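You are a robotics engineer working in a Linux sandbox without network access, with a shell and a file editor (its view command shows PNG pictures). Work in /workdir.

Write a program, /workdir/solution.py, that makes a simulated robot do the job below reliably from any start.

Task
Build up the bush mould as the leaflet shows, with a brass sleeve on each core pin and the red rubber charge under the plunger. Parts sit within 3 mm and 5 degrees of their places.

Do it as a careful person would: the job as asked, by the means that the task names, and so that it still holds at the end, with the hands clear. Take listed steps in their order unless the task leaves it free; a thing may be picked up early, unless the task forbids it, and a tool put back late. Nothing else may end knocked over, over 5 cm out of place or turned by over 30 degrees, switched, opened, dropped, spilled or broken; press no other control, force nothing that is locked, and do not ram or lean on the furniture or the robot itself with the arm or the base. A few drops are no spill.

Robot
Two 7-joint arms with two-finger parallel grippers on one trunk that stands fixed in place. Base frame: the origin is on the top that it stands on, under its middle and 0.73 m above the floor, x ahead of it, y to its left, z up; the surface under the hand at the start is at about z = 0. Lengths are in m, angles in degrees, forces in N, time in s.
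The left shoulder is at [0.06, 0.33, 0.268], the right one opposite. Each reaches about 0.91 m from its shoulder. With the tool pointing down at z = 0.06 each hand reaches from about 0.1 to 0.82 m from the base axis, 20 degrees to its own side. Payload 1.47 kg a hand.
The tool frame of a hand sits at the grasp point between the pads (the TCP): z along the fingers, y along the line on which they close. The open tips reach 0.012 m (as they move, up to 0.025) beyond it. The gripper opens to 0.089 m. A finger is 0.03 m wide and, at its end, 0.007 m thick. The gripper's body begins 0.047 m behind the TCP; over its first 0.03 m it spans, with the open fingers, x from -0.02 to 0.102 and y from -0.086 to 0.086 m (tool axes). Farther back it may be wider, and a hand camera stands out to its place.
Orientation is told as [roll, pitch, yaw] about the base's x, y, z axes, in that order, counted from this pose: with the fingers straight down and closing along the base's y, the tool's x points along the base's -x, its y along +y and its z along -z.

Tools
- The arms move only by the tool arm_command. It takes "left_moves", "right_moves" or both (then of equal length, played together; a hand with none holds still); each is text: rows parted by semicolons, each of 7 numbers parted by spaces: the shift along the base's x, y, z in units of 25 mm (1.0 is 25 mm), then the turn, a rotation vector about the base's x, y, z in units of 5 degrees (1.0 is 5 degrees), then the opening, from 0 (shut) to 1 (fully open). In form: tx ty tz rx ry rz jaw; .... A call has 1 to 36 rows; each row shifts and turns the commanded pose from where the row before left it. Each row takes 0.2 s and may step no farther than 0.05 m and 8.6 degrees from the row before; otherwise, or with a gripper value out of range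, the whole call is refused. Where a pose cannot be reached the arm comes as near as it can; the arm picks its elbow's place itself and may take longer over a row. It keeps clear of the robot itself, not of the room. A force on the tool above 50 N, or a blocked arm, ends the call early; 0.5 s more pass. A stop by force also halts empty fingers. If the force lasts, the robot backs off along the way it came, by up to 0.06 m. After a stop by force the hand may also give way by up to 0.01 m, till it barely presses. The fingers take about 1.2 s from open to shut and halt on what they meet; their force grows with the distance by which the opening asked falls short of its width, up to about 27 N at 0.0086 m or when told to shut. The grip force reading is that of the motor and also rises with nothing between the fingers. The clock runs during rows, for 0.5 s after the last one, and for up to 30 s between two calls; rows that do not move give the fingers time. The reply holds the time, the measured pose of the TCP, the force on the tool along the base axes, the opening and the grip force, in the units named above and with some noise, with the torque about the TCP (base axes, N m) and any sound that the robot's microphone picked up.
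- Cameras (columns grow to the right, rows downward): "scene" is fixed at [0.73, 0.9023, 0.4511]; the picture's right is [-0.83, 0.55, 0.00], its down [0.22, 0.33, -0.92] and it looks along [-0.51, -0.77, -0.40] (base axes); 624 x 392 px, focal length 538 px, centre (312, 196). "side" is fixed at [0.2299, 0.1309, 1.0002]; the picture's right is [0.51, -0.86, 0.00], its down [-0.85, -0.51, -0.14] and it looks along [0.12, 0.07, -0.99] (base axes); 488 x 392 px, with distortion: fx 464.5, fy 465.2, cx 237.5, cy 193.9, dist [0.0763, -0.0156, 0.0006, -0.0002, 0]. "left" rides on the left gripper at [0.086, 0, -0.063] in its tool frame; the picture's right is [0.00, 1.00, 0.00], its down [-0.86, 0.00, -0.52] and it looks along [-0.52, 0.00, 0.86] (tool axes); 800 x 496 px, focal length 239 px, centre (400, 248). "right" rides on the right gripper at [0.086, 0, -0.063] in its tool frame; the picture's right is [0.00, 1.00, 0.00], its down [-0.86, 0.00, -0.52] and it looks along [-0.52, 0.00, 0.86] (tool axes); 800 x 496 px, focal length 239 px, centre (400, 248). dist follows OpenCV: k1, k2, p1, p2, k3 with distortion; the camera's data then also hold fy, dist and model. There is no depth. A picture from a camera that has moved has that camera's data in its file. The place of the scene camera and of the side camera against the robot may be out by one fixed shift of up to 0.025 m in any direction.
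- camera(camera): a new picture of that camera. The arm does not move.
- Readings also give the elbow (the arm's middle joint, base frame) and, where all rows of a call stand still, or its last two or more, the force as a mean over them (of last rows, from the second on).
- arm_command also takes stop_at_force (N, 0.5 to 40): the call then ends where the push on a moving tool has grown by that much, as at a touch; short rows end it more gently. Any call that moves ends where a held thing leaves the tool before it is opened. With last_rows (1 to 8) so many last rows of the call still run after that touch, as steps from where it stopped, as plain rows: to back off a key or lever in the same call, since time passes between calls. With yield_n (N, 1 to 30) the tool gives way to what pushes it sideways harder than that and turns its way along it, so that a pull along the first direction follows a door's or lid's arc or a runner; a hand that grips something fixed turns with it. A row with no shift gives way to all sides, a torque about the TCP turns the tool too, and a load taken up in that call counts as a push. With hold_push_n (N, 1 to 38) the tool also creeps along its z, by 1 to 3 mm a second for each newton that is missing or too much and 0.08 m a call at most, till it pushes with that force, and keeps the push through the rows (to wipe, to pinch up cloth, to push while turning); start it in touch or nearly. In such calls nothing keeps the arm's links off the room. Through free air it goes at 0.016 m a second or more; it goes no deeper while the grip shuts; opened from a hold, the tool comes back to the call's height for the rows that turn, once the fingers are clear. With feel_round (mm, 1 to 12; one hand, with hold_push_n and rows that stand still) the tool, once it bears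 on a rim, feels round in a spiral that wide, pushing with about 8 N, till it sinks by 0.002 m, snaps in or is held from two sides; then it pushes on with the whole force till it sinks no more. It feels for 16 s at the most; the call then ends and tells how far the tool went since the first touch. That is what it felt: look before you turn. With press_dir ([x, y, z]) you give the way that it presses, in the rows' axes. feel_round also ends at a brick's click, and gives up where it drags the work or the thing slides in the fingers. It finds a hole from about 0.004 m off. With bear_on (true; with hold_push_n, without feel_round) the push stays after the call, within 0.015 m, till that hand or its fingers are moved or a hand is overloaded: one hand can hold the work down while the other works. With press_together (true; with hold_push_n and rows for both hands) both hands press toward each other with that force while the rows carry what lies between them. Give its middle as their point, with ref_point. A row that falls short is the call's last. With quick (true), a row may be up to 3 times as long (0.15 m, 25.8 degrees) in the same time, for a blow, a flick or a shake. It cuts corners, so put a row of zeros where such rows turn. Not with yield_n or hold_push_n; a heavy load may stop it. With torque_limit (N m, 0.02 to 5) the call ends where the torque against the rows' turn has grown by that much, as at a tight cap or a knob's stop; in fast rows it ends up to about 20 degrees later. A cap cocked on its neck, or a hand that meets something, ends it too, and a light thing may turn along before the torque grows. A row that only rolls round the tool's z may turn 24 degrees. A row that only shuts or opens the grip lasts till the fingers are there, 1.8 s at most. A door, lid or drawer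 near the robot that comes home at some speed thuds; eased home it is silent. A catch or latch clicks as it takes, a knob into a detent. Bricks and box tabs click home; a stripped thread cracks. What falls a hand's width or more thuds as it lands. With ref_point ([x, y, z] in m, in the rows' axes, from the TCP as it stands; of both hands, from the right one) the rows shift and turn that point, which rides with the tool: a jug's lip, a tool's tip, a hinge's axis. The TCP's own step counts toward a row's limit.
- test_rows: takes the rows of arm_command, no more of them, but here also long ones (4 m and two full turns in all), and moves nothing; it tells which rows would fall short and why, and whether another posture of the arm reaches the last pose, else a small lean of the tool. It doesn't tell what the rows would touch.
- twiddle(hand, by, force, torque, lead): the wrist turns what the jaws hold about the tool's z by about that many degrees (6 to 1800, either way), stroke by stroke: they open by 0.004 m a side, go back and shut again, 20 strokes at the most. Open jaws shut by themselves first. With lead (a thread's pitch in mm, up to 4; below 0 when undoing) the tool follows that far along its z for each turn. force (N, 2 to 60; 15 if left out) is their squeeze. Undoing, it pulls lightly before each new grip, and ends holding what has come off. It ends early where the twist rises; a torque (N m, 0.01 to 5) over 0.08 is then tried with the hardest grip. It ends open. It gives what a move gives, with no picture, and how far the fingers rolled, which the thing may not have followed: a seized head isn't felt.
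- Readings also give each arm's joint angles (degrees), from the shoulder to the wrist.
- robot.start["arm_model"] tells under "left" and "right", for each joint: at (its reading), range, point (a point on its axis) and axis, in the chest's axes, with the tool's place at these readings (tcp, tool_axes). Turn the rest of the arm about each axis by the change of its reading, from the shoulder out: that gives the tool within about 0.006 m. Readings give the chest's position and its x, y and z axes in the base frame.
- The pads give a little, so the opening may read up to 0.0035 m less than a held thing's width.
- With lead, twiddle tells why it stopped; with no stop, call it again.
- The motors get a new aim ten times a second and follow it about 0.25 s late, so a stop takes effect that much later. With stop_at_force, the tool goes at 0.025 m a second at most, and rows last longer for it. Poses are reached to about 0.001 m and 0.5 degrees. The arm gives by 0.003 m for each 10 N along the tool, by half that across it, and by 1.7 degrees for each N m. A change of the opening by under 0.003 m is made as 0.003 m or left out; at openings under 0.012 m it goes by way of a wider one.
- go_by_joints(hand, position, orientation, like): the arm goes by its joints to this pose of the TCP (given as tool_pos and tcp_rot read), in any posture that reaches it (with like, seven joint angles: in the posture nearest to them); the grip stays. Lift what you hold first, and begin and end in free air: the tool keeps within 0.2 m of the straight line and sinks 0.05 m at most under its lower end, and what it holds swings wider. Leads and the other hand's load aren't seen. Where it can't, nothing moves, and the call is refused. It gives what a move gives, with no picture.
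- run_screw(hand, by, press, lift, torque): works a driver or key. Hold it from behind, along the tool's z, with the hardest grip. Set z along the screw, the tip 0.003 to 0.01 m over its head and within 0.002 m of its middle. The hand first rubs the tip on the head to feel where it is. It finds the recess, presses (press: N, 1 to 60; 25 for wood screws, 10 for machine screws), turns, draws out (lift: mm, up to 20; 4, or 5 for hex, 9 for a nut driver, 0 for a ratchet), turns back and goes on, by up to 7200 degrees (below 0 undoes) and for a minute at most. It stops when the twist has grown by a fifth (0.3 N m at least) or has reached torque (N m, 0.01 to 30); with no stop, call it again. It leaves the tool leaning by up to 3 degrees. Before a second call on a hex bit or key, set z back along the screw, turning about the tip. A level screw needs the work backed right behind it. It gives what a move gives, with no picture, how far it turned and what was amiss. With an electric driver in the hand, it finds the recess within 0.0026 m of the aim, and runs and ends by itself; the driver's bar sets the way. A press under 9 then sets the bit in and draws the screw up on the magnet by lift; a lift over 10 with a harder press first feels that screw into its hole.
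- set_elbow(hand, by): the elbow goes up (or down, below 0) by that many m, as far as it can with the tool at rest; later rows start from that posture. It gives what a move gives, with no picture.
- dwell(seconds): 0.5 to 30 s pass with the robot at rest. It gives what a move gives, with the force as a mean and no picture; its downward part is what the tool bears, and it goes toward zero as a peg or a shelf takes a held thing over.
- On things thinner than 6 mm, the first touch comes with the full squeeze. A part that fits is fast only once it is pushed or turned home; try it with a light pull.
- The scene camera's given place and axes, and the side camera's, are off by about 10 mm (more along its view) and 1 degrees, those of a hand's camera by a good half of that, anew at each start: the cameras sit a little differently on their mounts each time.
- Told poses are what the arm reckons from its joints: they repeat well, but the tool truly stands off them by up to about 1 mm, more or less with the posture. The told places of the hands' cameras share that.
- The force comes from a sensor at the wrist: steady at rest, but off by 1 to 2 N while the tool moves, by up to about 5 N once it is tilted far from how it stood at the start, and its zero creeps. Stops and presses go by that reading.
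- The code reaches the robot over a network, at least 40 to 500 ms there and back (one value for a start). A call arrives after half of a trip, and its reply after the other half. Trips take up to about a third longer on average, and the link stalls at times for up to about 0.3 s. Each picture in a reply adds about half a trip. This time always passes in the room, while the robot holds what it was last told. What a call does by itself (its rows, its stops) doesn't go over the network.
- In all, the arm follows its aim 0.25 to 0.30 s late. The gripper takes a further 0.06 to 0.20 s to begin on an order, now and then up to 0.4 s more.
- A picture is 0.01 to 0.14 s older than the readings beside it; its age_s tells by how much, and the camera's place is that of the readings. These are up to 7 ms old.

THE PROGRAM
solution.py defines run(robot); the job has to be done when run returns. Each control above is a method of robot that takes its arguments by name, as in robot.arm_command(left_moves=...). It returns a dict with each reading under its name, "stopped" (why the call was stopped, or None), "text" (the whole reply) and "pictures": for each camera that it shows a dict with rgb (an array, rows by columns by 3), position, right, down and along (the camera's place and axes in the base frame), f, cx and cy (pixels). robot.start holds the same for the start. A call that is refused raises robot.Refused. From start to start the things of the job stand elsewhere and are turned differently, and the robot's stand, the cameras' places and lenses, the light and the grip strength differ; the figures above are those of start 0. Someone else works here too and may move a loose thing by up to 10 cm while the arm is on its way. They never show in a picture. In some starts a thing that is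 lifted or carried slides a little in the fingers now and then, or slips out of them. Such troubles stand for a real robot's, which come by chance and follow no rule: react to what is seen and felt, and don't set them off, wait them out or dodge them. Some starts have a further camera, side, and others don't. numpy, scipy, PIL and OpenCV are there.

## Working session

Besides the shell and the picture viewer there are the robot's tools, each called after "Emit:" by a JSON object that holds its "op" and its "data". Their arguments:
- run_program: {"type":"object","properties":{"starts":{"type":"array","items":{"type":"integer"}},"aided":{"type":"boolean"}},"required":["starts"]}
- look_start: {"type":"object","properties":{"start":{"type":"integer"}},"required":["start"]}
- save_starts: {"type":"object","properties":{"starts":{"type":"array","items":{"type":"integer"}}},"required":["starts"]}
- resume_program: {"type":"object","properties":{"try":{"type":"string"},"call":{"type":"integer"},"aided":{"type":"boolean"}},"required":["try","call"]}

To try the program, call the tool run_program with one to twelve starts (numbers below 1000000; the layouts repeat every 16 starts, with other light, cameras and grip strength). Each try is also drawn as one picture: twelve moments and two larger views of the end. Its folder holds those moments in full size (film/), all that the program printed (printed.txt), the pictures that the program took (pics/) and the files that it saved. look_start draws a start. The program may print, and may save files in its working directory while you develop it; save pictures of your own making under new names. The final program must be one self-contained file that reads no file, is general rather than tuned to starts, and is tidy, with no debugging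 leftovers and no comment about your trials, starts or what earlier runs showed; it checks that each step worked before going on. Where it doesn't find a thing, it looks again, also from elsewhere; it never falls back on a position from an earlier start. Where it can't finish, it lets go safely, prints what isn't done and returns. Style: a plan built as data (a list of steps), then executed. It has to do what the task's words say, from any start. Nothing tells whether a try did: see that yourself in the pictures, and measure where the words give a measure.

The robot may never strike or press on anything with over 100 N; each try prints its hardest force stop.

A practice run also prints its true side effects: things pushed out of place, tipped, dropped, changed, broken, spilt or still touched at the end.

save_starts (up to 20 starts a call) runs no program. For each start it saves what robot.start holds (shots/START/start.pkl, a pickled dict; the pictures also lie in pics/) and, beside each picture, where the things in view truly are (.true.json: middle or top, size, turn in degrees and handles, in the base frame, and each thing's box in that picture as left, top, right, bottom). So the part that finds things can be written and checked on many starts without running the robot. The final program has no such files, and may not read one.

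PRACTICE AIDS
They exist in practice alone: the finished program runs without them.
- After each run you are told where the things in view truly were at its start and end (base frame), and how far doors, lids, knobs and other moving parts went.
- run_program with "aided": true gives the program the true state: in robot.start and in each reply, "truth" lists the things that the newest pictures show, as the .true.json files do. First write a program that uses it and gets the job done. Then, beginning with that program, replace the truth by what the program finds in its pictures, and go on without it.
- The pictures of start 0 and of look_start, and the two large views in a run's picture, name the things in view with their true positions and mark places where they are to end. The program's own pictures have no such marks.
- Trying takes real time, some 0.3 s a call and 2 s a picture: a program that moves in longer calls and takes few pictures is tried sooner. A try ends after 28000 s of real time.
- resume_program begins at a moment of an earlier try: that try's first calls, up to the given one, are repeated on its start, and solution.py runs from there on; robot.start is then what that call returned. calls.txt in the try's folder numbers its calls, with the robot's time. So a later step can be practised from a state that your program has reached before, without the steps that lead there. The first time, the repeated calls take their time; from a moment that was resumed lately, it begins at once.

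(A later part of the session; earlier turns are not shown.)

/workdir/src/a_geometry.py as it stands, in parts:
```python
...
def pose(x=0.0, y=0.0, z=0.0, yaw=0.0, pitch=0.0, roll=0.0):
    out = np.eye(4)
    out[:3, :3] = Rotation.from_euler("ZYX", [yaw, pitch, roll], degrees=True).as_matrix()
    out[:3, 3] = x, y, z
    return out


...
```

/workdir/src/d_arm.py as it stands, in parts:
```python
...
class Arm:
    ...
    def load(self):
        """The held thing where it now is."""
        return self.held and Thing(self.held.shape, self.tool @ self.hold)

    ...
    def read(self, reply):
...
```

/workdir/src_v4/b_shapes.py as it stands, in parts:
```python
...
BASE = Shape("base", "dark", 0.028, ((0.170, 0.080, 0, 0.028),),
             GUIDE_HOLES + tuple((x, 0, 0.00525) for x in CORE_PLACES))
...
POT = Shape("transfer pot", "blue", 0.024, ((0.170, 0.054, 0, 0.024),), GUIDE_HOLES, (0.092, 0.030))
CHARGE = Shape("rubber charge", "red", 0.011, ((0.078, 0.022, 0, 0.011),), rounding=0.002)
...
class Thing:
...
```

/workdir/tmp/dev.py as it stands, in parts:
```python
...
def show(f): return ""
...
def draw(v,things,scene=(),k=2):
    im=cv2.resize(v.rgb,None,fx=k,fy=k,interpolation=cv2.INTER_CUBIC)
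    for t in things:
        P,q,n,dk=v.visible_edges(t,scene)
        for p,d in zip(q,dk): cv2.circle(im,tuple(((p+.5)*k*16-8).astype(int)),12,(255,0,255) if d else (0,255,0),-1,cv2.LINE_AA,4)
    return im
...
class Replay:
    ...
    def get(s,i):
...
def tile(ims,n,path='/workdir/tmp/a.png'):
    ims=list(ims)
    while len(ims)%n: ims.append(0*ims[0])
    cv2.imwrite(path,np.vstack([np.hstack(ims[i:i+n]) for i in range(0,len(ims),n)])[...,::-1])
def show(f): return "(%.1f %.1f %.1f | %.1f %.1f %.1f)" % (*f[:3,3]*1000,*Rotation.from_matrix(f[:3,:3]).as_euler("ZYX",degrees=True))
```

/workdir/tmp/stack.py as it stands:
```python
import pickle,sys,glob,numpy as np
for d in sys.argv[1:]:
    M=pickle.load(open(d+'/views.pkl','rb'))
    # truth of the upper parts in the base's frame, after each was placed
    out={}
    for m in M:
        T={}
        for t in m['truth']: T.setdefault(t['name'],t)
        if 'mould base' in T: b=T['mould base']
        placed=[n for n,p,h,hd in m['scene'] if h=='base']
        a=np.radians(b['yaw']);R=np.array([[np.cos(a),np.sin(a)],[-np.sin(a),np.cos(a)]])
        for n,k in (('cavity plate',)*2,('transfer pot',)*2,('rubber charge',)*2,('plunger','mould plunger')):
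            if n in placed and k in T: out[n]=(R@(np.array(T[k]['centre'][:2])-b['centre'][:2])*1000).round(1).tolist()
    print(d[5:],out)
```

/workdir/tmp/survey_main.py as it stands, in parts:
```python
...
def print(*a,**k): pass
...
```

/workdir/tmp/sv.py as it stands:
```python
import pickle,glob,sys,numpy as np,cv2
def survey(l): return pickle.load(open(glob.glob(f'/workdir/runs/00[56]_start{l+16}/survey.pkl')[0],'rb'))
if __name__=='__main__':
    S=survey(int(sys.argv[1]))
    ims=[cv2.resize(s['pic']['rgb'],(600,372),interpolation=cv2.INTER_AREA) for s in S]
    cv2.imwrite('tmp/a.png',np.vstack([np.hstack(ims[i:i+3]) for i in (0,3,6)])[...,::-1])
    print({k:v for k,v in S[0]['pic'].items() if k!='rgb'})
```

Emit:
{"op": "run_program", "data": {"starts": [32,33,35,37,39,40,41,42,43,44,46,47], "aided": true}}

```text
start 32: the program ran to its end; ended at 353 s after 149 calls; force stops 0; side effects: none; picture: runs/014_start32/film.png
truly, at the start (base frame, m): mould base middle [0.283, 0.317, 0.014], turned 66.0 degrees; core pin middle [0.287, 0.056, 0.026], turned 120.0 degrees; core pin middle [0.251, 0.035, 0.026], turned 120.0 degrees; core pin middle [0.214, 0.014, 0.026], turned 120.0 degrees; guide pin middle [0.298, 0.009, 0.036], turned 120.0 degrees; guide pin middle [0.249, -0.019, 0.036], turned 120.0 degrees; brass sleeve middle [0.433, 0.223, 0.013], turned 47.0 degrees; brass sleeve middle [0.104, 0.004, 0.013], turned -117.0 degrees; brass sleeve middle [0.299, 0.124, 0.013], turned -163.0 degrees; cavity plate middle [0.463, 0.334, 0.013], turned -135.0 degrees; transfer pot middle [0.587, 0.29, 0.012], turned -134.0 degrees; rubber charge middle [0.485, 0.152, 0.006], turned -135.0 degrees; mould plunger middle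 [0.399, 0.461, 0.014], turned -176.0 degrees; mould leaflet middle [0.564, -0.027, 0.133], turned -138.0 degrees; rubber puck middle [0.548, 0.513, 0.006], turned 135.0 degrees; pin block middle [0.262, 0.015, 0.009], turned -150.0 degrees
truly, at the end (base frame, m): mould base middle [0.283, 0.317, 0.014], turned 66.0 degrees; core pin middle [0.27, 0.286, 0.032], turned 157.0 degrees; core pin middle [0.284, 0.317, 0.032], turned -144.0 degrees; core pin middle [0.297, 0.348, 0.032], turned -143.0 degrees; guide pin middle [0.298, 0.009, 0.036], turned 120.0 degrees; guide pin middle [0.249, -0.019, 0.036], turned 120.0 degrees; brass sleeve middle [0.27, 0.286, 0.041], turned 103.0 degrees; brass sleeve middle [0.104, 0.004, 0.013], turned -117.0 degrees; brass sleeve middle [0.284, 0.317, 0.041], turned -75.0 degrees; cavity plate middle [0.463, 0.334, 0.013], turned -135.0 degrees; transfer pot middle [0.587, 0.29, 0.012], turned -134.0 degrees; rubber charge middle [0.485, 0.152, 0.006], turned -135.0 degrees; mould plunger middle [0.399, 0.461, 0.014], turned -176.0 degrees
sleeve 3: there is no free route
sleeve 3: there is no free route
sleeve 3: there is no free route
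sleeve 3: there is no free route
sleeve 3: there is no free route
sleeve 3: there is no free route
sleeve 3: there is no free route
sleeve 3: there is no free route
sleeve 3: there is no free route
sleeve 3: there is no free route
sleeve 3: there is no free route
sleeve 3: there is no free route
Not done: sleeve 3, guide pin 1, guide pin 2, cavity plate, transfer pot, rubber charge, plunger

start 33: the program ran to its end; ended at 707 s after 307 calls; force stops 0; side effects: none; picture: runs/014_start33/film.png
truly, at the start (base frame, m): mould base middle [0.349, 0.196, 0.014], turned -141.0 degrees; core pin middle [0.199, 0.117, 0.026], turned 102.0 degrees; core pin middle [0.158, 0.108, 0.026], turned 102.0 degrees; core pin middle [0.117, 0.099, 0.026], turned 102.0 degrees; guide pin middle [0.195, 0.069, 0.036], turned 102.0 degrees; guide pin middle [0.14, 0.057, 0.036], turned 102.0 degrees; brass sleeve middle [0.287, 0.45, 0.013], turned -164.0 degrees; brass sleeve middle [0.48, 0.167, 0.013], turned -115.0 degrees; brass sleeve middle [0.203, 0.218, 0.013], turned 176.0 degrees; cavity plate middle [0.485, 0.332, 0.013], turned -117.0 degrees; transfer pot middle [0.587, 0.292, 0.012], turned -138.0 degrees; rubber charge middle [0.201, 0.342, 0.006], turned -99.0 degrees; mould plunger middle [0.444, 0.476, 0.014], turned 104.0 degrees; mould leaflet middle [0.547, 0.002, 0.133], turned -144.0 degrees; pin block middle [0.163, 0.085, 0.009], turned -168.0 degrees; rubber puck middle [0.548, 0.513, 0.006], turned 135.0 degrees
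truly, at the end (base frame, m): mould base middle [0.348, 0.195, 0.014], turned -141.0 degrees; core pin middle [0.322, 0.174, 0.032], turned 131.0 degrees; core pin middle [0.349, 0.195, 0.032], turned 178.0 degrees; core pin middle [0.375, 0.217, 0.032], turned -174.0 degrees; guide pin middle [0.295, 0.152, 0.042], turned 118.0 degrees; guide pin middle [0.402, 0.238, 0.042], turned 163.0 degrees; brass sleeve middle [0.323, 0.174, 0.041], turned -62.0 degrees; brass sleeve middle [0.349, 0.195, 0.041], turned -103.0 degrees; cavity plate middle [0.349, 0.195, 0.041], turned -141.0 degrees; transfer pot middle [0.349, 0.194, 0.066], turned -141.0 degrees; rubber charge middle [0.35, 0.196, 0.065], turned -141.0 degrees; mould plunger middle [0.349, 0.195, 0.084], turned 39.0 degrees
The mould is built.

start 35: the program ran to its end; ended at 633 s after 324 calls; force stops 0; side effects: none; picture: runs/014_start35/film.png
truly, at the start (base frame, m): mould base middle [0.482, 0.206, 0.014], turned -140.0 degrees; core pin middle [0.417, 0.063, 0.026], turned 86.0 degrees; core pin middle [0.375, 0.066, 0.026], turned 86.0 degrees; core pin middle [0.333, 0.069, 0.026], turned 86.0 degrees; guide pin middle [0.4, 0.018, 0.036], turned 86.0 degrees; guide pin middle [0.344, 0.022, 0.036], turned 86.0 degrees; brass sleeve middle [0.355, 0.134, 0.013], turned -12.0 degrees; brass sleeve middle [0.226, 0.074, 0.013], turned -95.0 degrees; brass sleeve middle [0.292, 0.154, 0.013], turned -74.0 degrees; cavity plate middle [0.67, 0.201, 0.013], turned -93.0 degrees; transfer pot middle [0.618, -0.097, 0.012], turned -5.0 degrees; rubber charge middle [0.475, -0.062, 0.006], turned 140.0 degrees; mould plunger middle [0.546, 0.041, 0.014], turned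 -1.0 degrees; mould leaflet middle [0.59, -0.279, 0.133], turned -179.0 degrees; pin block middle [0.374, 0.043, 0.009], turned 176.0 degrees
truly, at the end (base frame, m): mould base middle [0.482, 0.206, 0.014], turned -140.0 degrees; core pin middle [0.456, 0.184, 0.032], turned 141.0 degrees; core pin middle [0.482, 0.206, 0.032], turned 130.0 degrees; core pin middle [0.509, 0.227, 0.032], turned 140.0 degrees; guide pin middle [0.429, 0.161, 0.042], turned 96.0 degrees; guide pin middle [0.536, 0.249, 0.042], turned 141.0 degrees; brass sleeve middle [0.456, 0.184, 0.041], turned 62.0 degrees; brass sleeve middle [0.509, 0.227, 0.041], turned 6.0 degrees; brass sleeve middle [0.483, 0.206, 0.041], turned -4.0 degrees; cavity plate middle [0.482, 0.205, 0.041], turned 40.0 degrees; transfer pot middle [0.483, 0.204, 0.066], turned 40.0 degrees; rubber charge middle [0.483, 0.204, 0.065], turned -140.0 degrees; mould plunger middle [0.483, 0.204, 0.084], turned 39.0 degrees; mould leaflet middle [0.59, -0.279, 0.133], turned -179.0 degrees
The mould is built.

start 37: the program ran to its end; ended at 582 s after 310 calls; force stops 0; side effects: none; picture: runs/014_start37/film.png
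truly, at the start (base frame, m): mould base middle [0.59, 0.115, 0.014], turned 10.0 degrees; core pin middle [0.286, 0.027, 0.026], turned 115.0 degrees; core pin middle [0.247, 0.009, 0.026], turned 115.0 degrees; core pin middle [0.209, -0.008, 0.026], turned 115.0 degrees; guide pin middle [0.292, -0.021, 0.036], turned 115.0 degrees; guide pin middle [0.241, -0.044, 0.036], turned 115.0 degrees; brass sleeve middle [0.214, 0.187, 0.013], turned 106.0 degrees; brass sleeve middle [0.334, -0.139, 0.013], turned -67.0 degrees; brass sleeve middle [0.528, 0.21, 0.013], turned 169.0 degrees; cavity plate middle [0.444, -0.026, 0.013], turned 18.0 degrees; transfer pot middle [0.733, -0.064, 0.012], turned -85.0 degrees; rubber charge middle [0.401, 0.095, 0.006], turned -58.0 degrees; mould plunger middle [0.611, -0.012, 0.014], turned 44.0 degrees; pin block middle [0.257, -0.012, 0.009], turned -155.0 degrees; mould leaflet middle [0.574, -0.273, 0.133], turned 177.0 degrees
truly, at the end (base frame, m): mould base middle [0.59, 0.115, 0.014], turned 10.0 degrees; core pin middle [0.557, 0.11, 0.032], turned 148.0 degrees; core pin middle [0.591, 0.116, 0.032], turned 155.0 degrees; core pin middle [0.624, 0.121, 0.032], turned 160.0 degrees; guide pin middle [0.522, 0.105, 0.042], turned 156.0 degrees; guide pin middle [0.658, 0.128, 0.042], turned 158.0 degrees; brass sleeve middle [0.624, 0.122, 0.041], turned 168.0 degrees; brass sleeve middle [0.591, 0.116, 0.041], turned -42.0 degrees; brass sleeve middle [0.557, 0.11, 0.041], turned -166.0 degrees; cavity plate middle [0.59, 0.116, 0.041], turned 9.0 degrees; transfer pot middle [0.59, 0.117, 0.066], turned -171.0 degrees; rubber charge middle [0.59, 0.117, 0.065], turned -170.0 degrees; mould plunger middle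 [0.59, 0.118, 0.084], turned 9.0 degrees; mould leaflet middle [0.574, -0.273, 0.133], turned 177.0 degrees
The mould is built.

start 39: the program ran to its end; ended at 599 s after 339 calls; force stops 0; side effects: none; picture: runs/014_start39/film.png
truly, at the start (base frame, m): mould base middle [0.509, -0.027, 0.014], turned 99.0 degrees; core pin middle [0.407, -0.043, 0.026], turned 93.0 degrees; core pin middle [0.365, -0.046, 0.026], turned 93.0 degrees; core pin middle [0.323, -0.048, 0.026], turned 93.0 degrees; guide pin middle [0.396, -0.09, 0.036], turned 93.0 degrees; guide pin middle [0.34, -0.093, 0.036], turned 93.0 degrees; brass sleeve middle [0.633, -0.1, 0.013], turned 68.0 degrees; brass sleeve middle [0.328, 0.083, 0.013], turned -50.0 degrees; brass sleeve middle [0.429, 0.116, 0.013], turned 17.0 degrees; cavity plate middle [0.73, 0.029, 0.013], turned -174.0 degrees; transfer pot middle [0.771, -0.065, 0.012], turned 179.0 degrees; rubber charge middle [0.582, 0.237, 0.006], turned -157.0 degrees; mould plunger middle [0.665, 0.13, 0.014], turned 30.0 degrees; mould leaflet middle [0.64, -0.27, 0.133], turned 178.0 degrees; pin block middle [0.366, -0.069, 0.009], turned -177.0 degrees
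truly, at the end (base frame, m): mould base middle [0.509, -0.027, 0.014], turned 99.0 degrees; core pin middle [0.514, -0.061, 0.032], turned 133.0 degrees; core pin middle [0.508, -0.027, 0.032], turned 89.0 degrees; core pin middle [0.503, 0.006, 0.032], turned 91.0 degrees; guide pin middle [0.518, -0.095, 0.042], turned 82.0 degrees; guide pin middle [0.497, 0.041, 0.042], turned 84.0 degrees; brass sleeve middle [0.513, -0.061, 0.041], turned 17.0 degrees; brass sleeve middle [0.503, 0.006, 0.041], turned -92.0 degrees; brass sleeve middle [0.508, -0.028, 0.041], turned -35.0 degrees; cavity plate middle [0.508, -0.027, 0.041], turned 99.0 degrees; transfer pot middle [0.507, -0.027, 0.066], turned -81.0 degrees; rubber charge middle [0.506, -0.027, 0.065], turned -81.0 degrees; mould plunger middle [0.507, -0.026, 0.084], turned 99.0 degrees
The mould is built.

start 40: the program ran to its end; ended at 634 s after 326 calls; force stops 0; side effects: none; picture: runs/014_start40/film.png
truly, at the start (base frame, m): mould base middle [0.384, 0.418, 0.014], turned 68.0 degrees; core pin middle [0.266, 0.237, 0.026], turned 120.0 degrees; core pin middle [0.229, 0.216, 0.026], turned 120.0 degrees; core pin middle [0.193, 0.194, 0.026], turned 120.0 degrees; guide pin middle [0.277, 0.19, 0.036], turned 120.0 degrees; guide pin middle [0.228, 0.162, 0.036], turned 120.0 degrees; brass sleeve middle [0.334, 0.113, 0.013], turned -42.0 degrees; brass sleeve middle [0.447, 0.266, 0.013], turned 105.0 degrees; brass sleeve middle [0.444, 0.315, 0.013], turned -42.0 degrees; cavity plate middle [0.537, 0.398, 0.013], turned -132.0 degrees; transfer pot middle [0.671, 0.358, 0.012], turned 79.0 degrees; rubber charge middle [0.536, 0.17, 0.006], turned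 39.0 degrees; mould plunger middle [0.377, 0.598, 0.014], turned 61.0 degrees; mould leaflet middle [0.674, 0.065, 0.133], turned -134.0 degrees; rubber puck middle [0.619, 0.583, 0.006], turned 135.0 degrees; rubber puck middle [0.661, 0.541, 0.006], turned 135.0 degrees
truly, at the end (base frame, m): mould base middle [0.384, 0.418, 0.014], turned 68.0 degrees; core pin middle [0.371, 0.387, 0.032], turned 171.0 degrees; core pin middle [0.384, 0.418, 0.032], turned -152.0 degrees; core pin middle [0.397, 0.45, 0.032], turned -152.0 degrees; guide pin middle [0.358, 0.354, 0.042], turned 145.0 degrees; guide pin middle [0.41, 0.482, 0.042], turned -156.0 degrees; brass sleeve middle [0.397, 0.45, 0.041], turned 78.0 degrees; brass sleeve middle [0.384, 0.418, 0.041], turned 180.0 degrees; brass sleeve middle [0.371, 0.387, 0.041], turned 25.0 degrees; cavity plate middle [0.384, 0.418, 0.041], turned -112.0 degrees; transfer pot middle [0.384, 0.419, 0.066], turned 68.0 degrees; rubber charge middle [0.384, 0.419, 0.065], turned 66.0 degrees; mould plunger middle [0.384, 0.419, 0.084], turned 68.0 degrees
transfer pot: the hand was stopped on its way
The mould is built.

start 41: the program ran to its end; ended at 567 s after 307 calls; force stops 0; side effects: none; picture: runs/014_start41/film.png
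truly, at the start (base frame, m): mould base middle [0.494, 0.26, 0.014], turned -141.0 degrees; core pin middle [0.361, 0.172, 0.026], turned 105.0 degrees; core pin middle [0.32, 0.161, 0.026], turned 105.0 degrees; core pin middle [0.28, 0.15, 0.026], turned 105.0 degrees; guide pin middle [0.359, 0.124, 0.036], turned 105.0 degrees; guide pin middle [0.305, 0.109, 0.036], turned 105.0 degrees; brass sleeve middle [0.436, 0.33, 0.013], turned -2.0 degrees; brass sleeve middle [0.33, 0.292, 0.013], turned 159.0 degrees; brass sleeve middle [0.176, 0.037, 0.013], turned -18.0 degrees; cavity plate middle [0.539, 0.514, 0.013], turned 129.0 degrees; transfer pot middle [0.587, 0.211, 0.012], turned 43.0 degrees; rubber charge middle [0.195, 0.305, 0.006], turned 55.0 degrees; mould plunger middle [0.392, 0.451, 0.014], turned 122.0 degrees; mould leaflet middle [0.595, -0.017, 0.133], turned -135.0 degrees; pin block middle [0.326, 0.139, 0.009], turned -165.0 degrees; rubber puck middle [0.619, 0.583, 0.006], turned 135.0 degrees
truly, at the end (base frame, m): mould base middle [0.494, 0.26, 0.014], turned -141.0 degrees; core pin middle [0.468, 0.238, 0.032], turned 160.0 degrees; core pin middle [0.495, 0.26, 0.032], turned 140.0 degrees; core pin middle [0.521, 0.281, 0.032], turned 161.0 degrees; guide pin middle [0.441, 0.216, 0.042], turned 97.0 degrees; guide pin middle [0.548, 0.303, 0.042], turned 159.0 degrees; brass sleeve middle [0.468, 0.239, 0.041], turned 36.0 degrees; brass sleeve middle [0.495, 0.259, 0.041], turned -152.0 degrees; brass sleeve middle [0.521, 0.281, 0.041], turned 97.0 degrees; cavity plate middle [0.495, 0.26, 0.041], turned -141.0 degrees; transfer pot middle [0.495, 0.26, 0.066], turned 39.0 degrees; rubber charge middle [0.497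, 0.261, 0.065], turned 39.0 degrees; mould plunger middle [0.495, 0.26, 0.084], turned -141.0 degrees
The mould is built.

start 42: the program ran to its end; ended at 637 s after 309 calls; force stops 0; side effects: none; picture: runs/014_start42/film.png
truly, at the start (base frame, m): mould base middle [0.329, 0.233, 0.014], turned -134.0 degrees; core pin middle [0.256, 0.057, 0.026], turned 112.0 degrees; core pin middle [0.216, 0.041, 0.026], turned 112.0 degrees; core pin middle [0.177, 0.026, 0.026], turned 112.0 degrees; guide pin middle [0.259, 0.009, 0.036], turned 112.0 degrees; guide pin middle [0.207, -0.012, 0.036], turned 112.0 degrees; brass sleeve middle [0.255, 0.272, 0.013], turned -47.0 degrees; brass sleeve middle [0.419, 0.325, 0.013], turned 16.0 degrees; brass sleeve middle [0.388, 0.127, 0.013], turned 32.0 degrees; cavity plate middle [0.252, 0.447, 0.013], turned 66.0 degrees; transfer pot middle [0.59, 0.28, 0.012], turned 67.0 degrees; rubber charge middle [0.446, 0.19, 0.006], turned 117.0 degrees; mould plunger middle [0.486, 0.41, 0.014], turned 30.0 degrees; mould leaflet middle [0.583, 0.001, 0.133], turned -139.0 degrees; rubber puck middle [0.548, 0.513, 0.006], turned 135.0 degrees; pin block middle [0.225, 0.02, 0.009], turned -158.0 degrees
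truly, at the end (base frame, m): mould base middle [0.329, 0.233, 0.014], turned -134.0 degrees; core pin middle [0.305, 0.208, 0.032], turned 136.0 degrees; core pin middle [0.329, 0.233, 0.032], turned -166.0 degrees; core pin middle [0.353, 0.257, 0.032], turned -164.0 degrees; guide pin middle [0.281, 0.184, 0.042], turned 122.0 degrees; guide pin middle [0.378, 0.282, 0.042], turned 147.0 degrees; brass sleeve middle [0.305, 0.208, 0.041], turned 23.0 degrees; brass sleeve middle [0.353, 0.257, 0.041], turned 68.0 degrees; brass sleeve middle [0.329, 0.233, 0.041], turned 114.0 degrees; cavity plate middle [0.329, 0.233, 0.041], turned 45.0 degrees; transfer pot middle [0.33, 0.233, 0.066], turned 45.0 degrees; rubber charge middle [0.329, 0.233, 0.065], turned -134.0 degrees; mould plunger middle [0.33, 0.234, 0.084], turned 45.0 degrees
The mould is built.

start 43: the program ran to its end; ended at 771 s after 403 calls; force stops 0; side effects: none; picture: runs/014_start43/film.png
truly, at the start (base frame, m): mould base middle [0.38, 0.252, 0.014], turned 29.0 degrees; core pin middle [0.311, 0.128, 0.026], turned 131.0 degrees; core pin middle [0.279, 0.101, 0.026], turned 131.0 degrees; core pin middle [0.248, 0.073, 0.026], turned 131.0 degrees; guide pin middle [0.331, 0.084, 0.036], turned 131.0 degrees; guide pin middle [0.288, 0.047, 0.036], turned 131.0 degrees; brass sleeve middle [0.489, 0.185, 0.013], turned -124.0 degrees; brass sleeve middle [0.095, 0.155, 0.013], turned -171.0 degrees; brass sleeve middle [0.422, 0.072, 0.013], turned -64.0 degrees; cavity plate middle [0.54, 0.393, 0.013], turned -127.0 degrees; transfer pot middle [0.615, 0.273, 0.012], turned -126.0 degrees; rubber charge middle [0.355, 0.377, 0.006], turned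 -163.0 degrees; mould plunger middle [0.433, 0.538, 0.014], turned -108.0 degrees; pin block middle [0.295, 0.083, 0.009], turned -139.0 degrees; mould leaflet middle [0.657, 0.055, 0.133], turned -133.0 degrees; rubber puck middle [0.583, 0.548, 0.006], turned 135.0 degrees
truly, at the end (base frame, m): mould base middle [0.379, 0.253, 0.014], turned 29.0 degrees; core pin middle [0.349, 0.236, 0.032], turned 153.0 degrees; core pin middle [0.379, 0.253, 0.032], turned 175.0 degrees; core pin middle [0.409, 0.269, 0.032], turned 179.0 degrees; guide pin middle [0.318, 0.219, 0.042], turned 130.0 degrees; guide pin middle [0.439, 0.286, 0.042], turned 176.0 degrees; brass sleeve middle [0.349, 0.236, 0.041], turned -128.0 degrees; brass sleeve middle [0.379, 0.253, 0.041], turned -69.0 degrees; brass sleeve middle [0.409, 0.269, 0.041], turned -8.0 degrees; cavity plate middle [0.378, 0.253, 0.041], turned -151.0 degrees; transfer pot middle [0.378, 0.253, 0.066], turned -151.0 degrees; rubber charge middle [0.379, 0.253, 0.065], turned -152.0 degrees; mould plunger middle [0.378, 0.253, 0.084], turned -151.0 degrees
sleeve 1: it doesn't go in
sleeve 1: something is in the way
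sleeve 1: something is in the way
sleeve 1: the brass sleeve isn't where it was
sleeve 2: the hand was stopped on its way
The mould is built.

start 44: the program ran to its end; ended at 690 s after 314 calls; force stops 0; side effects: none; picture: runs/014_start44/film.png
truly, at the start (base frame, m): mould base middle [0.469, 0.18, 0.014], turned 143.0 degrees; core pin middle [0.3, 0.041, 0.026], turned 156.0 degrees; core pin middle [0.283, 0.003, 0.026], turned 156.0 degrees; core pin middle [0.265, -0.036, 0.026], turned 156.0 degrees; guide pin middle [0.336, 0.009, 0.036], turned 156.0 degrees; guide pin middle [0.313, -0.042, 0.036], turned 156.0 degrees; brass sleeve middle [0.135, 0.187, 0.013], turned -1.0 degrees; brass sleeve middle [0.366, 0.244, 0.013], turned 149.0 degrees; brass sleeve middle [0.341, 0.216, 0.013], turned 130.0 degrees; cavity plate middle [0.509, 0.379, 0.013], turned -109.0 degrees; transfer pot middle [0.613, 0.296, 0.012], turned -151.0 degrees; rubber charge middle [0.187, 0.306, 0.006], turned -33.0 degrees; mould plunger middle [0.257, 0.166, 0.014], turned -33.0 degrees; mould leaflet middle [0.609, 0.001, 0.133], turned -136.0 degrees; pin block middle [0.304, -0.007, 0.009], turned -114.0 degrees; rubber puck middle [0.548, 0.513, 0.006], turned 135.0 degrees
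truly, at the end (base frame, m): mould base middle [0.468, 0.18, 0.014], turned 143.0 degrees; core pin middle [0.495, 0.16, 0.032], turned 173.0 degrees; core pin middle [0.468, 0.18, 0.032], turned -151.0 degrees; core pin middle [0.441, 0.201, 0.032], turned -161.0 degrees; guide pin middle [0.522, 0.139, 0.042], turned -161.0 degrees; guide pin middle [0.412, 0.222, 0.042], turned -165.0 degrees; brass sleeve middle [0.441, 0.201, 0.041], turned 30.0 degrees; brass sleeve middle [0.496, 0.16, 0.041], turned 52.0 degrees; brass sleeve middle [0.468, 0.18, 0.041], turned 123.0 degrees; cavity plate middle [0.467, 0.18, 0.041], turned 143.0 degrees; transfer pot middle [0.466, 0.18, 0.066], turned 143.0 degrees; rubber charge middle [0.468, 0.179, 0.065], turned -37.0 degrees; mould plunger middle [0.466, 0.18, 0.084], turned -37.0 degrees
The mould is built.

start 46: the program ran to its end; ended at 636 s after 322 calls; force stops 0; side effects: none; picture: runs/014_start46/film.png
truly, at the start (base frame, m): mould base middle [0.375, 0.206, 0.014], turned 28.0 degrees; core pin middle [0.263, 0.096, 0.026], turned 138.0 degrees; core pin middle [0.235, 0.065, 0.026], turned 138.0 degrees; core pin middle [0.207, 0.033, 0.026], turned 138.0 degrees; guide pin middle [0.288, 0.055, 0.036], turned 138.0 degrees; guide pin middle [0.251, 0.013, 0.036], turned 138.0 degrees; brass sleeve middle [0.371, -0.01, 0.013], turned 96.0 degrees; brass sleeve middle [0.255, 0.35, 0.013], turned -66.0 degrees; brass sleeve middle [0.196, 0.175, 0.013], turned 128.0 degrees; cavity plate middle [0.556, 0.31, 0.013], turned 134.0 degrees; transfer pot middle [0.445, 0.101, 0.012], turned -130.0 degrees; rubber charge middle [0.163, 0.255, 0.006], turned 67.0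 degrees; mould plunger middle [0.365, 0.46, 0.014], turned -18.0 degrees; mould leaflet middle [0.563, -0.012, 0.133], turned -133.0 degrees; rubber puck middle [0.548, 0.513, 0.006], turned 135.0 degrees; rubber puck middle [0.59, 0.47, 0.006], turned 135.0 degrees
truly, at the end (base frame, m): mould base middle [0.375, 0.206, 0.014], turned 28.0 degrees; core pin middle [0.345, 0.19, 0.032], turned 150.0 degrees; core pin middle [0.375, 0.206, 0.032], turned -164.0 degrees; core pin middle [0.405, 0.222, 0.032], turned 145.0 degrees; guide pin middle [0.314, 0.174, 0.042], turned 148.0 degrees; guide pin middle [0.437, 0.238, 0.042], turned -169.0 degrees; brass sleeve middle [0.406, 0.222, 0.041], turned -130.0 degrees; brass sleeve middle [0.376, 0.206, 0.041], turned -40.0 degrees; brass sleeve middle [0.345, 0.19, 0.041], turned -177.0 degrees; cavity plate middle [0.375, 0.206, 0.041], turned -152.0 degrees; transfer pot middle [0.376, 0.206, 0.066], turned -152.0 degrees; rubber charge middle [0.373, 0.204, 0.065], turned 28.0 degrees; mould plunger middle [0.377, 0.206, 0.084], turned 28.0 degrees
core pin 3: the hand was stopped on its way
The mould is built.

start 47: the program ran to its end; ended at 677 s after 330 calls; force stops 0; side effects: none; picture: runs/014_start47/film.png
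truly, at the start (base frame, m): mould base middle [0.541, 0.151, 0.014], turned 21.0 degrees; core pin middle [0.529, 0.013, 0.026], turned 91.0 degrees; core pin middle [0.487, 0.012, 0.026], turned 91.0 degrees; core pin middle [0.445, 0.011, 0.026], turned 91.0 degrees; guide pin middle [0.516, -0.033, 0.036], turned 91.0 degrees; guide pin middle [0.46, -0.035, 0.036], turned 91.0 degrees; brass sleeve middle [0.594, -0.06, 0.013], turned 82.0 degrees; brass sleeve middle [0.312, 0.016, 0.013], turned -114.0 degrees; brass sleeve middle [0.402, -0.113, 0.013], turned 113.0 degrees; cavity plate middle [0.721, -0.008, 0.013], turned 180.0 degrees; transfer pot middle [0.735, -0.102, 0.012], turned -1.0 degrees; rubber charge middle [0.347, 0.194, 0.006], turned 43.0 degrees; mould plunger middle [0.733, 0.075, 0.014], turned 157.0 degrees; pin block middle [0.487, -0.011, 0.009], turned -179.0 degrees; mould leaflet middle [0.645, -0.255, 0.133], turned 178.0 degrees
truly, at the end (base frame, m): mould base middle [0.541, 0.151, 0.014], turned 21.0 degrees; core pin middle [0.51, 0.139, 0.032], turned 145.0 degrees; core pin middle [0.542, 0.151, 0.032], turned 123.0 degrees; core pin middle [0.573, 0.163, 0.032], turned 126.0 degrees; guide pin middle [0.478, 0.127, 0.042], turned 80.0 degrees; guide pin middle [0.606, 0.177, 0.042], turned 123.0 degrees; brass sleeve middle [0.51, 0.139, 0.041], turned 134.0 degrees; brass sleeve middle [0.542, 0.151, 0.041], turned -47.0 degrees; brass sleeve middle [0.574, 0.163, 0.041], turned 165.0 degrees; cavity plate middle [0.542, 0.152, 0.041], turned -159.0 degrees; transfer pot middle [0.542, 0.153, 0.066], turned 21.0 degrees; rubber charge middle [0.541, 0.153, 0.065], turned 21.0 degrees; mould plunger middle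 [0.542, 0.153, 0.084], turned -159.0 degrees
The mould is built.
```

```bash
cd /workdir && python tmp/stack.py runs/014_* | sed -e "s/'//g; s/cavity //; s/transfer //; s/rubber //"; for r in runs/014_*; do echo $r $(grep -E "^in socket (cavity|transfer|rubber|plunger)" $r/log.txt | sed -E 's/in socket [a-z ]+\(([^ ]+) ([^ ]+) [^|]+\| ([^ ]+) [^)]*\) (.*)/[\1 \2 \3° \4]/'); done
```

```text
014_start32 {}
014_start33 {plate: [-0.8, 0.6], pot: [-0.1, 1.4], charge: [-2.2, 0.5]}
014_start35 {plate: [0.6, 0.8], pot: [0.5, 2.2], charge: [0.5, 2.2]}
014_start37 {plate: [0.2, 1.0], pot: [0.3, 2.0], charge: [0.3, 2.0]}
014_start39 {plate: [0.2, 1.0], pot: [0.3, 2.0], charge: [0.5, 3.0]}
014_start40 {plate: [0.0, 0.0], pot: [0.9, 0.4], charge: [0.9, 0.4]}
014_start41 {plate: [-0.8, 0.6], pot: [-0.8, 0.6], charge: [-3.0, 1.1]}
014_start42 {plate: [0.0, 0.0], pot: [-0.7, 0.7], charge: [0.0, 0.0]}
014_start43 {plate: [-0.9, 0.5], pot: [-0.9, 0.5], charge: [0.0, 0.0]}
014_start44 {plate: [0.8, 0.6], pot: [1.6, 1.2], charge: [-0.6, 0.8]}
014_start46 {plate: [0.0, 0.0], pot: [0.9, -0.5], charge: [-2.7, -0.8]}
014_start47 {plate: [1.3, 0.6], pot: [1.7, 1.5], charge: [0.7, 1.9]}
runs/014_start32
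runs/014_start33 [1.1 -0.5 -0.1° 0.78] [0.0 -0.6 0.1° 0.90] [-1.0 0.2 0.2° 0.90] [0.4 -0.6 -0.3° 0.91]
runs/014_start35 [0.0 -0.9 0.1° 0.80] [-0.7 -1.6 -0.0° 0.89] [0.9 -0.8 0.4° 0.67] [-0.2 -1.0 0.0° 0.90]
runs/014_start37 [0.2 0.6 -0.1° 0.91] [0.0 1.9 -0.1° 0.89] [0.2 0.9 0.4° 0.84] [-0.4 0.9 -0.3° 0.92]
runs/014_start39 [-0.4 0.5 0.0° 0.86] [0.2 0.8 0.0° 0.87] [-0.1 1.8 0.3° 0.85] [0.4 0.9 -0.3° 0.77]
runs/014_start40 [0.6 0.7 -0.1° 0.87] [-0.9 0.6 -0.1° 0.23] [1.1 1.1 -0.6° 0.20] [0.7 0.3 0.1° 0.89] [-0.8 0.9 -1.0° 0.65] [0.8 0.1 -0.1° 0.93]
runs/014_start41 [0.5 -0.2 -0.1° 0.89] [0.0 -0.3 0.4° 0.90] [-1.0 -0.1 0.2° 0.91] [0.2 -0.0 -0.2° 0.93]
runs/014_start42 [0.7 -0.7 -0.0° 0.83] [1.7 -0.5 -0.0° 0.91] [-0.8 0.3 0.8° 0.83] [0.5 -0.2 -0.0° 0.90]
runs/014_start43 [-0.2 0.3 0.0° 0.85] [-0.1 0.3 0.4° 0.82] [-0.3 0.6 -0.6° 0.88] [0.0 -0.2 0.2° 0.92]
runs/014_start44 [-0.5 -0.2 -0.0° 0.86] [-0.8 -0.7 0.0° 0.86] [0.6 -0.8 0.4° 0.92] [1.1 -0.5 0.7° 0.57]
runs/014_start46 [0.4 -0.5 0.1° 0.90] [1.7 -0.7 0.1° 0.87] [-0.4 -0.8 0.4° 0.89] [0.8 -0.7 0.0° 0.92]
runs/014_start47 [0.7 0.3 0.2° 0.81] [1.0 1.8 -0.1° 0.92] [1.5 1.6 -0.6° 0.60] [0.5 0.2 -0.1° 0.78]
```

```bash
cd /workdir && for s in 41 46 33 42; do echo == $s; awk '/done: transfer pot/{f=1} /done: rubber/{f=0} f' runs/014_start$s/log.txt | grep -vE "^ +[0-9.]+ [lr] |view|elbow" | cut -c1-150; done; python - <<'E'
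import pickle,glob
for d in sorted(glob.glob('/workdir/runs/014_*')):
    M=pickle.load(open(d+'/views.pkl','rb'));S={}
    for m in M[:9]:
        for t in m['truth']: S[t['name']]=t.get('size')
    print(d[-7:],[S.get(k) for k in ('rubber charge','transfer pot','mould plunger')])
E
```

```text
== 41
==== done: transfer pot
grip left 3.91 (0.0 0.0 19.1 | 0.0 -28.0 0.0) 0.022 0.036 0
seen rubber charge 0.93 (194.0 305.0 -0.0 | 54.9 0.0 0.0) moved 0.8
seen rubber charge 0.93 (193.7 304.3 -0.0 | 54.9 0.0 0.0) moved 0.7
at pick (-0.4 -0.1 -0.2 | 0.1 -0.0 -0.3)
seen rubber charge 0.95 (193.8 304.7 -0.0 | 54.9 0.0 0.0) moved 0.4
hold  px 0.6 (0.8, '(-0.1 -0.0 -0.1 | -0.0 -0.2 0.0)') (0.92, '(-1.0 -0.3 1.3 | -0.2 -0.8 -0.1)')
   true-est [1.7, 0.8, 0.1] tilt true 0 est 0.5
hold  px 0.5 (0.8, '(-0.1 -0.0 -0.1 | -0.1 -0.1 -0.0)') (0.89, '(-1.0 -0.3 1.1 | -0.2 -0.6 -0.1)')
   true-est [1.9, -0.1, -0.3] tilt true 0 est 0.1
seen base 0.79 (493.8 259.7 -0.0 | 38.7 0.0 0.0) moved 0.5
hold  px 0.4 (0.85, '(-0.3 -0.2 -0.1 | -0.4 0.0 -0.1)') (0.9, '(-1.2 -0.3 1.0 | -0.2 -0.4 -0.1)')
   true-est [1.8, 0.1, -0.7] tilt true 0 est 0.5
seen base 0.81 (493.6 259.7 -0.0 | 38.8 0.0 0.0) moved 0.3
at mouth (0.3 0.3 0.0 | 0.1 0.4 0.1)
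underside at 8 0.0748
seen base 0.83 (493.7 259.5 -0.0 | 38.8 0.0 0.0) moved 0.2
before release (0.4 -0.2 14.8 | 179.9 0.3 0.0)
seen base 0.85 (493.8 259.7 -0.0 | 38.7 0.0 0.0) moved 0.3
in socket rubber charge (-1.0 -0.1 -0.7 | 0.2 0.0 -0.1) 0.91
== 46
==== done: transfer pot
grip left 6.85 (-24.0 0.0 19.1 | 0.0 -28.0 0.0) 0.022 0.036 0
seen rubber charge 0.93 (163.3 254.8 0.0 | 66.7 0.0 0.0) moved 1.2
seen rubber charge 0.95 (163.1 255.0 -0.0 | 66.7 0.0 0.0) moved 0.3
at pick (0.2 -0.2 -0.8 | 0.2 0.2 -0.2)
seen rubber charge 0.94 (163.3 255.4 -0.0 | 66.7 0.0 0.0) moved 0.5
hold  px 1.8 (0.56, '(0.0 -0.2 -0.0 | -0.2 -0.1 -0.0)') (0.81, '(-1.2 -0.4 -0.3 | -0.1 -0.2 0.0)')
   true-est [-0.4, 0.8, -0.4] tilt true 0 est 0.2
hold  px 1.7 (0.57, '(-0.0 -0.2 -0.0 | -0.2 -0.1 -0.0)') (0.81, '(-1.1 -0.3 -0.2 | -0.1 -0.1 0.0)')
   true-est [0.0, -0.1, -0.4] tilt true 0 est 0.3
seen base 0.88 (375.0 205.8 -0.0 | 27.6 0.0 0.0) moved 1.0
hold  px 1.9 (0.39, '(0.0 0.3 0.0 | -0.0 -0.0 -0.0)') (0.78, '(-1.0 0.5 -0.4 | -0.1 -0.2 -0.1)')
   true-est [-1.0, 0.1, -1.1] tilt true 0 est 0.4
seen base 0.86 (375.2 205.6 -0.0 | 27.6 0.0 0.0) moved 0.3
at mouth (-0.2 0.3 -0.3 | -0.2 -0.1 -0.0)
underside at 8 0.0742
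seen base 0.84 (375.2 205.9 0.0 | 27.6 0.0 0.0) moved 0.4
before release (0.1 -0.2 14.2 | 0.1 -0.1 -0.1)
seen base 0.88 (375.4 205.7 -0.0 | 27.7 0.0 0.0) moved 0.4
in socket rubber charge (-0.4 -0.8 -0.2 | 0.4 0.5 0.0) 0.89
== 33
==== done: transfer pot
grip left 4.05 (0.0 0.0 19.1 | 0.0 -28.0 0.0) 0.022 0.036 0
seen rubber charge 0.92 (201.7 342.0 -0.0 | 80.4 0.0 0.0) moved 1.0
seen rubber charge 0.94 (201.5 341.1 -0.0 | 80.4 0.0 0.0) moved 1.0
at pick (-0.4 -0.5 0.4 | -0.1 -0.2 0.0)
seen rubber charge 0.93 (201.5 341.2 -0.0 | 80.3 0.0 0.0) moved 0.1
hold  px 0.7 (0.75, '(-0.1 0.0 -0.1 | 0.1 -0.1 0.0)') (0.89, '(-1.0 0.3 0.9 | 0.1 -0.6 0.1)')
   true-est [0.3, -0.8, -1.0] tilt true 0 est 0.2
hold  px 0.9 (0.74, '(-0.2 0.0 -0.1 | 0.2 0.1 0.1)') (0.76, '(0.6 -0.1 -1.3 | -0.0 0.2 0.1)')
   true-est [1.0, -1.0, -0.9] tilt true 0 est 0.3
seen base 0.82 (348.8 194.3 0.0 | 38.8 0.0 0.0) moved 1.3
hold  px 0.7 (0.72, '(-0.1 0.1 0.0 | 0.2 -0.1 0.0)') (0.87, '(-1.1 0.1 0.7 | 0.2 0.0 0.1)')
   true-est [1.2, -0.5, -0.7] tilt true 0 est 0.4
seen base 0.78 (348.5 194.0 0.0 | 38.8 0.0 0.0) moved 0.5
at mouth (0.1 0.3 0.4 | 0.0 0.1 0.0)
underside at 8 0.0752
seen base 0.78 (348.6 194.2 0.0 | 38.8 0.0 0.0) moved 0.3
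before release (-0.3 0.5 15.2 | -180.0 0.1 0.1)
seen base 0.89 (348.8 194.4 0.0 | 38.9 0.0 0.0) moved 0.4
in socket rubber charge (-1.0 0.2 -0.4 | 0.2 -0.5 0.1) 0.90
== 42
==== done: transfer pot
grip left 0.53 (0.0 0.0 13.0 | 0.0 0.0 0.0) 0.022 0.036 0
seen rubber charge 0.87 (445.0 190.0 -0.0 | 116.4 0.0 0.0) moved 0.8
seen rubber charge 0.90 (444.5 190.0 -0.0 | 116.5 0.0 0.0) moved 0.6
at pick (-0.1 0.4 -0.0 | 0.4 0.0 0.3)
seen rubber charge 0.86 (444.4 190.1 0.0 | 116.6 0.0 0.0) moved 0.2
hold  px 2.3 (0.6, '(0.4 0.1 0.2 | 0.2 -0.0 -0.0)') (0.86, '(-0.4 0.6 2.2 | -0.4 -2.0 -0.0)')
   true-est [0.9, -0.5, -0.0] tilt true 0 est 0.2
hold  px 1.8 (0.59, '(0.1 0.2 0.2 | 0.3 0.1 -0.0)') (0.85, '(0.3 0.3 1.3 | 0.4 -1.6 0.0)')
   true-est [2.0, -0.5, 0.7] tilt true 1 est 0.5
seen base 0.86 (327.6 231.0 -0.0 | 45.4 0.0 0.0) moved 0.2
hold  px 2.4 (0.56, '(0.0 0.2 0.1 | 0.3 -0.0 0.0)') (0.86, '(0.3 0.7 1.1 | -0.3 -1.6 0.0)')
   true-est [1.7, -0.5, 0.4] tilt true 0 est 0.4
seen base 0.91 (327.5 230.9 -0.0 | 45.3 0.0 0.0) moved 0.3
at mouth (0.3 0.3 0.4 | -0.2 -0.3 0.0)
underside at 8 0.0756
seen base 0.90 (327.5 231.0 -0.0 | 45.3 0.0 0.0) moved 0.1
before release (0.1 -0.5 15.6 | -179.8 -0.3 -0.0)
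seen base 0.92 (327.8 230.9 -0.0 | 45.3 0.0 0.0) moved 0.3
in socket rubber charge (-0.8 0.3 -0.3 | 0.8 1.0 -0.1) 0.83
start32 [[0.078, 0.022, 0.011], [0.17, 0.054, 0.024], [0.104, 0.042, 0.027]]
start33 [[0.078, 0.022, 0.011], [0.17, 0.054, 0.024], [0.104, 0.042, 0.027]]
start35 [[0.078, 0.022, 0.011], [0.17, 0.054, 0.024], [0.104, 0.042, 0.027]]
start37 [[0.078, 0.022, 0.011], [0.17, 0.054, 0.024], [0.104, 0.042, 0.027]]
start39 [[0.078, 0.022, 0.011], [0.17, 0.054, 0.024], [0.104, 0.042, 0.027]]
start40 [[0.078, 0.022, 0.011], [0.17, 0.054, 0.024], [0.104, 0.042, 0.027]]
start41 [[0.078, 0.022, 0.011], [0.17, 0.054, 0.024], [0.104, 0.042, 0.027]]
start42 [[0.078, 0.022, 0.011], [0.17, 0.054, 0.024], [0.104, 0.042, 0.027]]
start43 [[0.078, 0.022, 0.011], [0.17, 0.054, 0.024], [0.104, 0.042, 0.027]]
start44 [[0.078, 0.022, 0.011], [0.17, 0.054, 0.024], [0.104, 0.042, 0.027]]
start46 [[0.078, 0.022, 0.011], [0.17, 0.054, 0.024], [0.104, 0.042, 0.027]]
start47 [[0.078, 0.022, 0.011], [0.17, 0.054, 0.024], [0.104, 0.042, 0.027]]
```

```bash
cd /workdir && cat > tmp/t44.py <<'E'
exec(open('/workdir/tmp/dev.py').read())
ims=[]
for s in (46,41,33):
    R=Replay(f'014_start{s}');seq=[];first=None
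    for i,m in enumerate(R.meta):
        c=[t for t in m['truth'] if t['name']=='rubber charge']
        if c and c[0]['centre'][2]>0.05 and c[0]['centre'][2]<0.085:
            seq.append((i,c[0]['centre']))
            if first is None and c[0]['centre'][2]<0.07: first=i
    print(s,seq)
    v,sc,h=R.get(first);b=next(t for t in sc if t.shape is BASE);print(show(b.pose),[t['centre'] for t in R.meta[first]['truth'] if t['name'] in('mould base','transfer pot')])
    ch=Thing(CHARGE,b.pose@pose(0,0,.06));sc=[t for t in sc if t.shape is not CHARGE]+[ch]
    im=draw(v,[t for t in sc if t.shape in (BASE,POT,CHARGE)],sc,3)
    ims.append(im[150*1:1250,950:1450])
tile(ims,3)
E
python tmp/t44.py
```

```text
46 [(110, [0.376, 0.206, 0.08]), (111, [0.373, 0.204, 0.066]), (112, [0.373, 0.204, 0.066]), (113, [0.373, 0.204, 0.066]), (114, [0.373, 0.204, 0.066]), (115, [0.373, 0.204, 0.066]), (116, [0.373, 0.204, 0.066]), (117, [0.373, 0.204, 0.066]), (118, [0.373, 0.204, 0.066]), (119, [0.373, 0.204, 0.065])]
(375.2 205.9 0.0 | 27.6 0.0 0.0) [[0.375, 0.206, 0.014], [0.376, 0.206, 0.066]]
41 [(100, [0.495, 0.26, 0.08]), (101, [0.497, 0.261, 0.066]), (102, [0.497, 0.261, 0.066]), (103, [0.497, 0.261, 0.066]), (104, [0.497, 0.261, 0.066]), (105, [0.497, 0.261, 0.066]), (106, [0.497, 0.261, 0.066]), (107, [0.497, 0.261, 0.066]), (108, [0.497, 0.261, 0.066]), (109, [0.497, 0.261, 0.065])]
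(493.7 259.5 -0.0 | 38.8 0.0 0.0) [[0.494, 0.26, 0.014], [0.495, 0.26, 0.066]]
33 [(100, [0.349, 0.195, 0.081]), (101, [0.35, 0.196, 0.066]), (102, [0.35, 0.196, 0.066]), (103, [0.35, 0.196, 0.066]), (104, [0.35, 0.196, 0.066]), (105, [0.35, 0.196, 0.066]), (106, [0.35, 0.196, 0.066]), (107, [0.35, 0.196, 0.066]), (108, [0.35, 0.196, 0.066]), (109, [0.35, 0.196, 0.065])]
(348.6 194.2 0.0 | 38.8 0.0 0.0) [[0.348, 0.195, 0.014], [0.349, 0.194, 0.066]]
```

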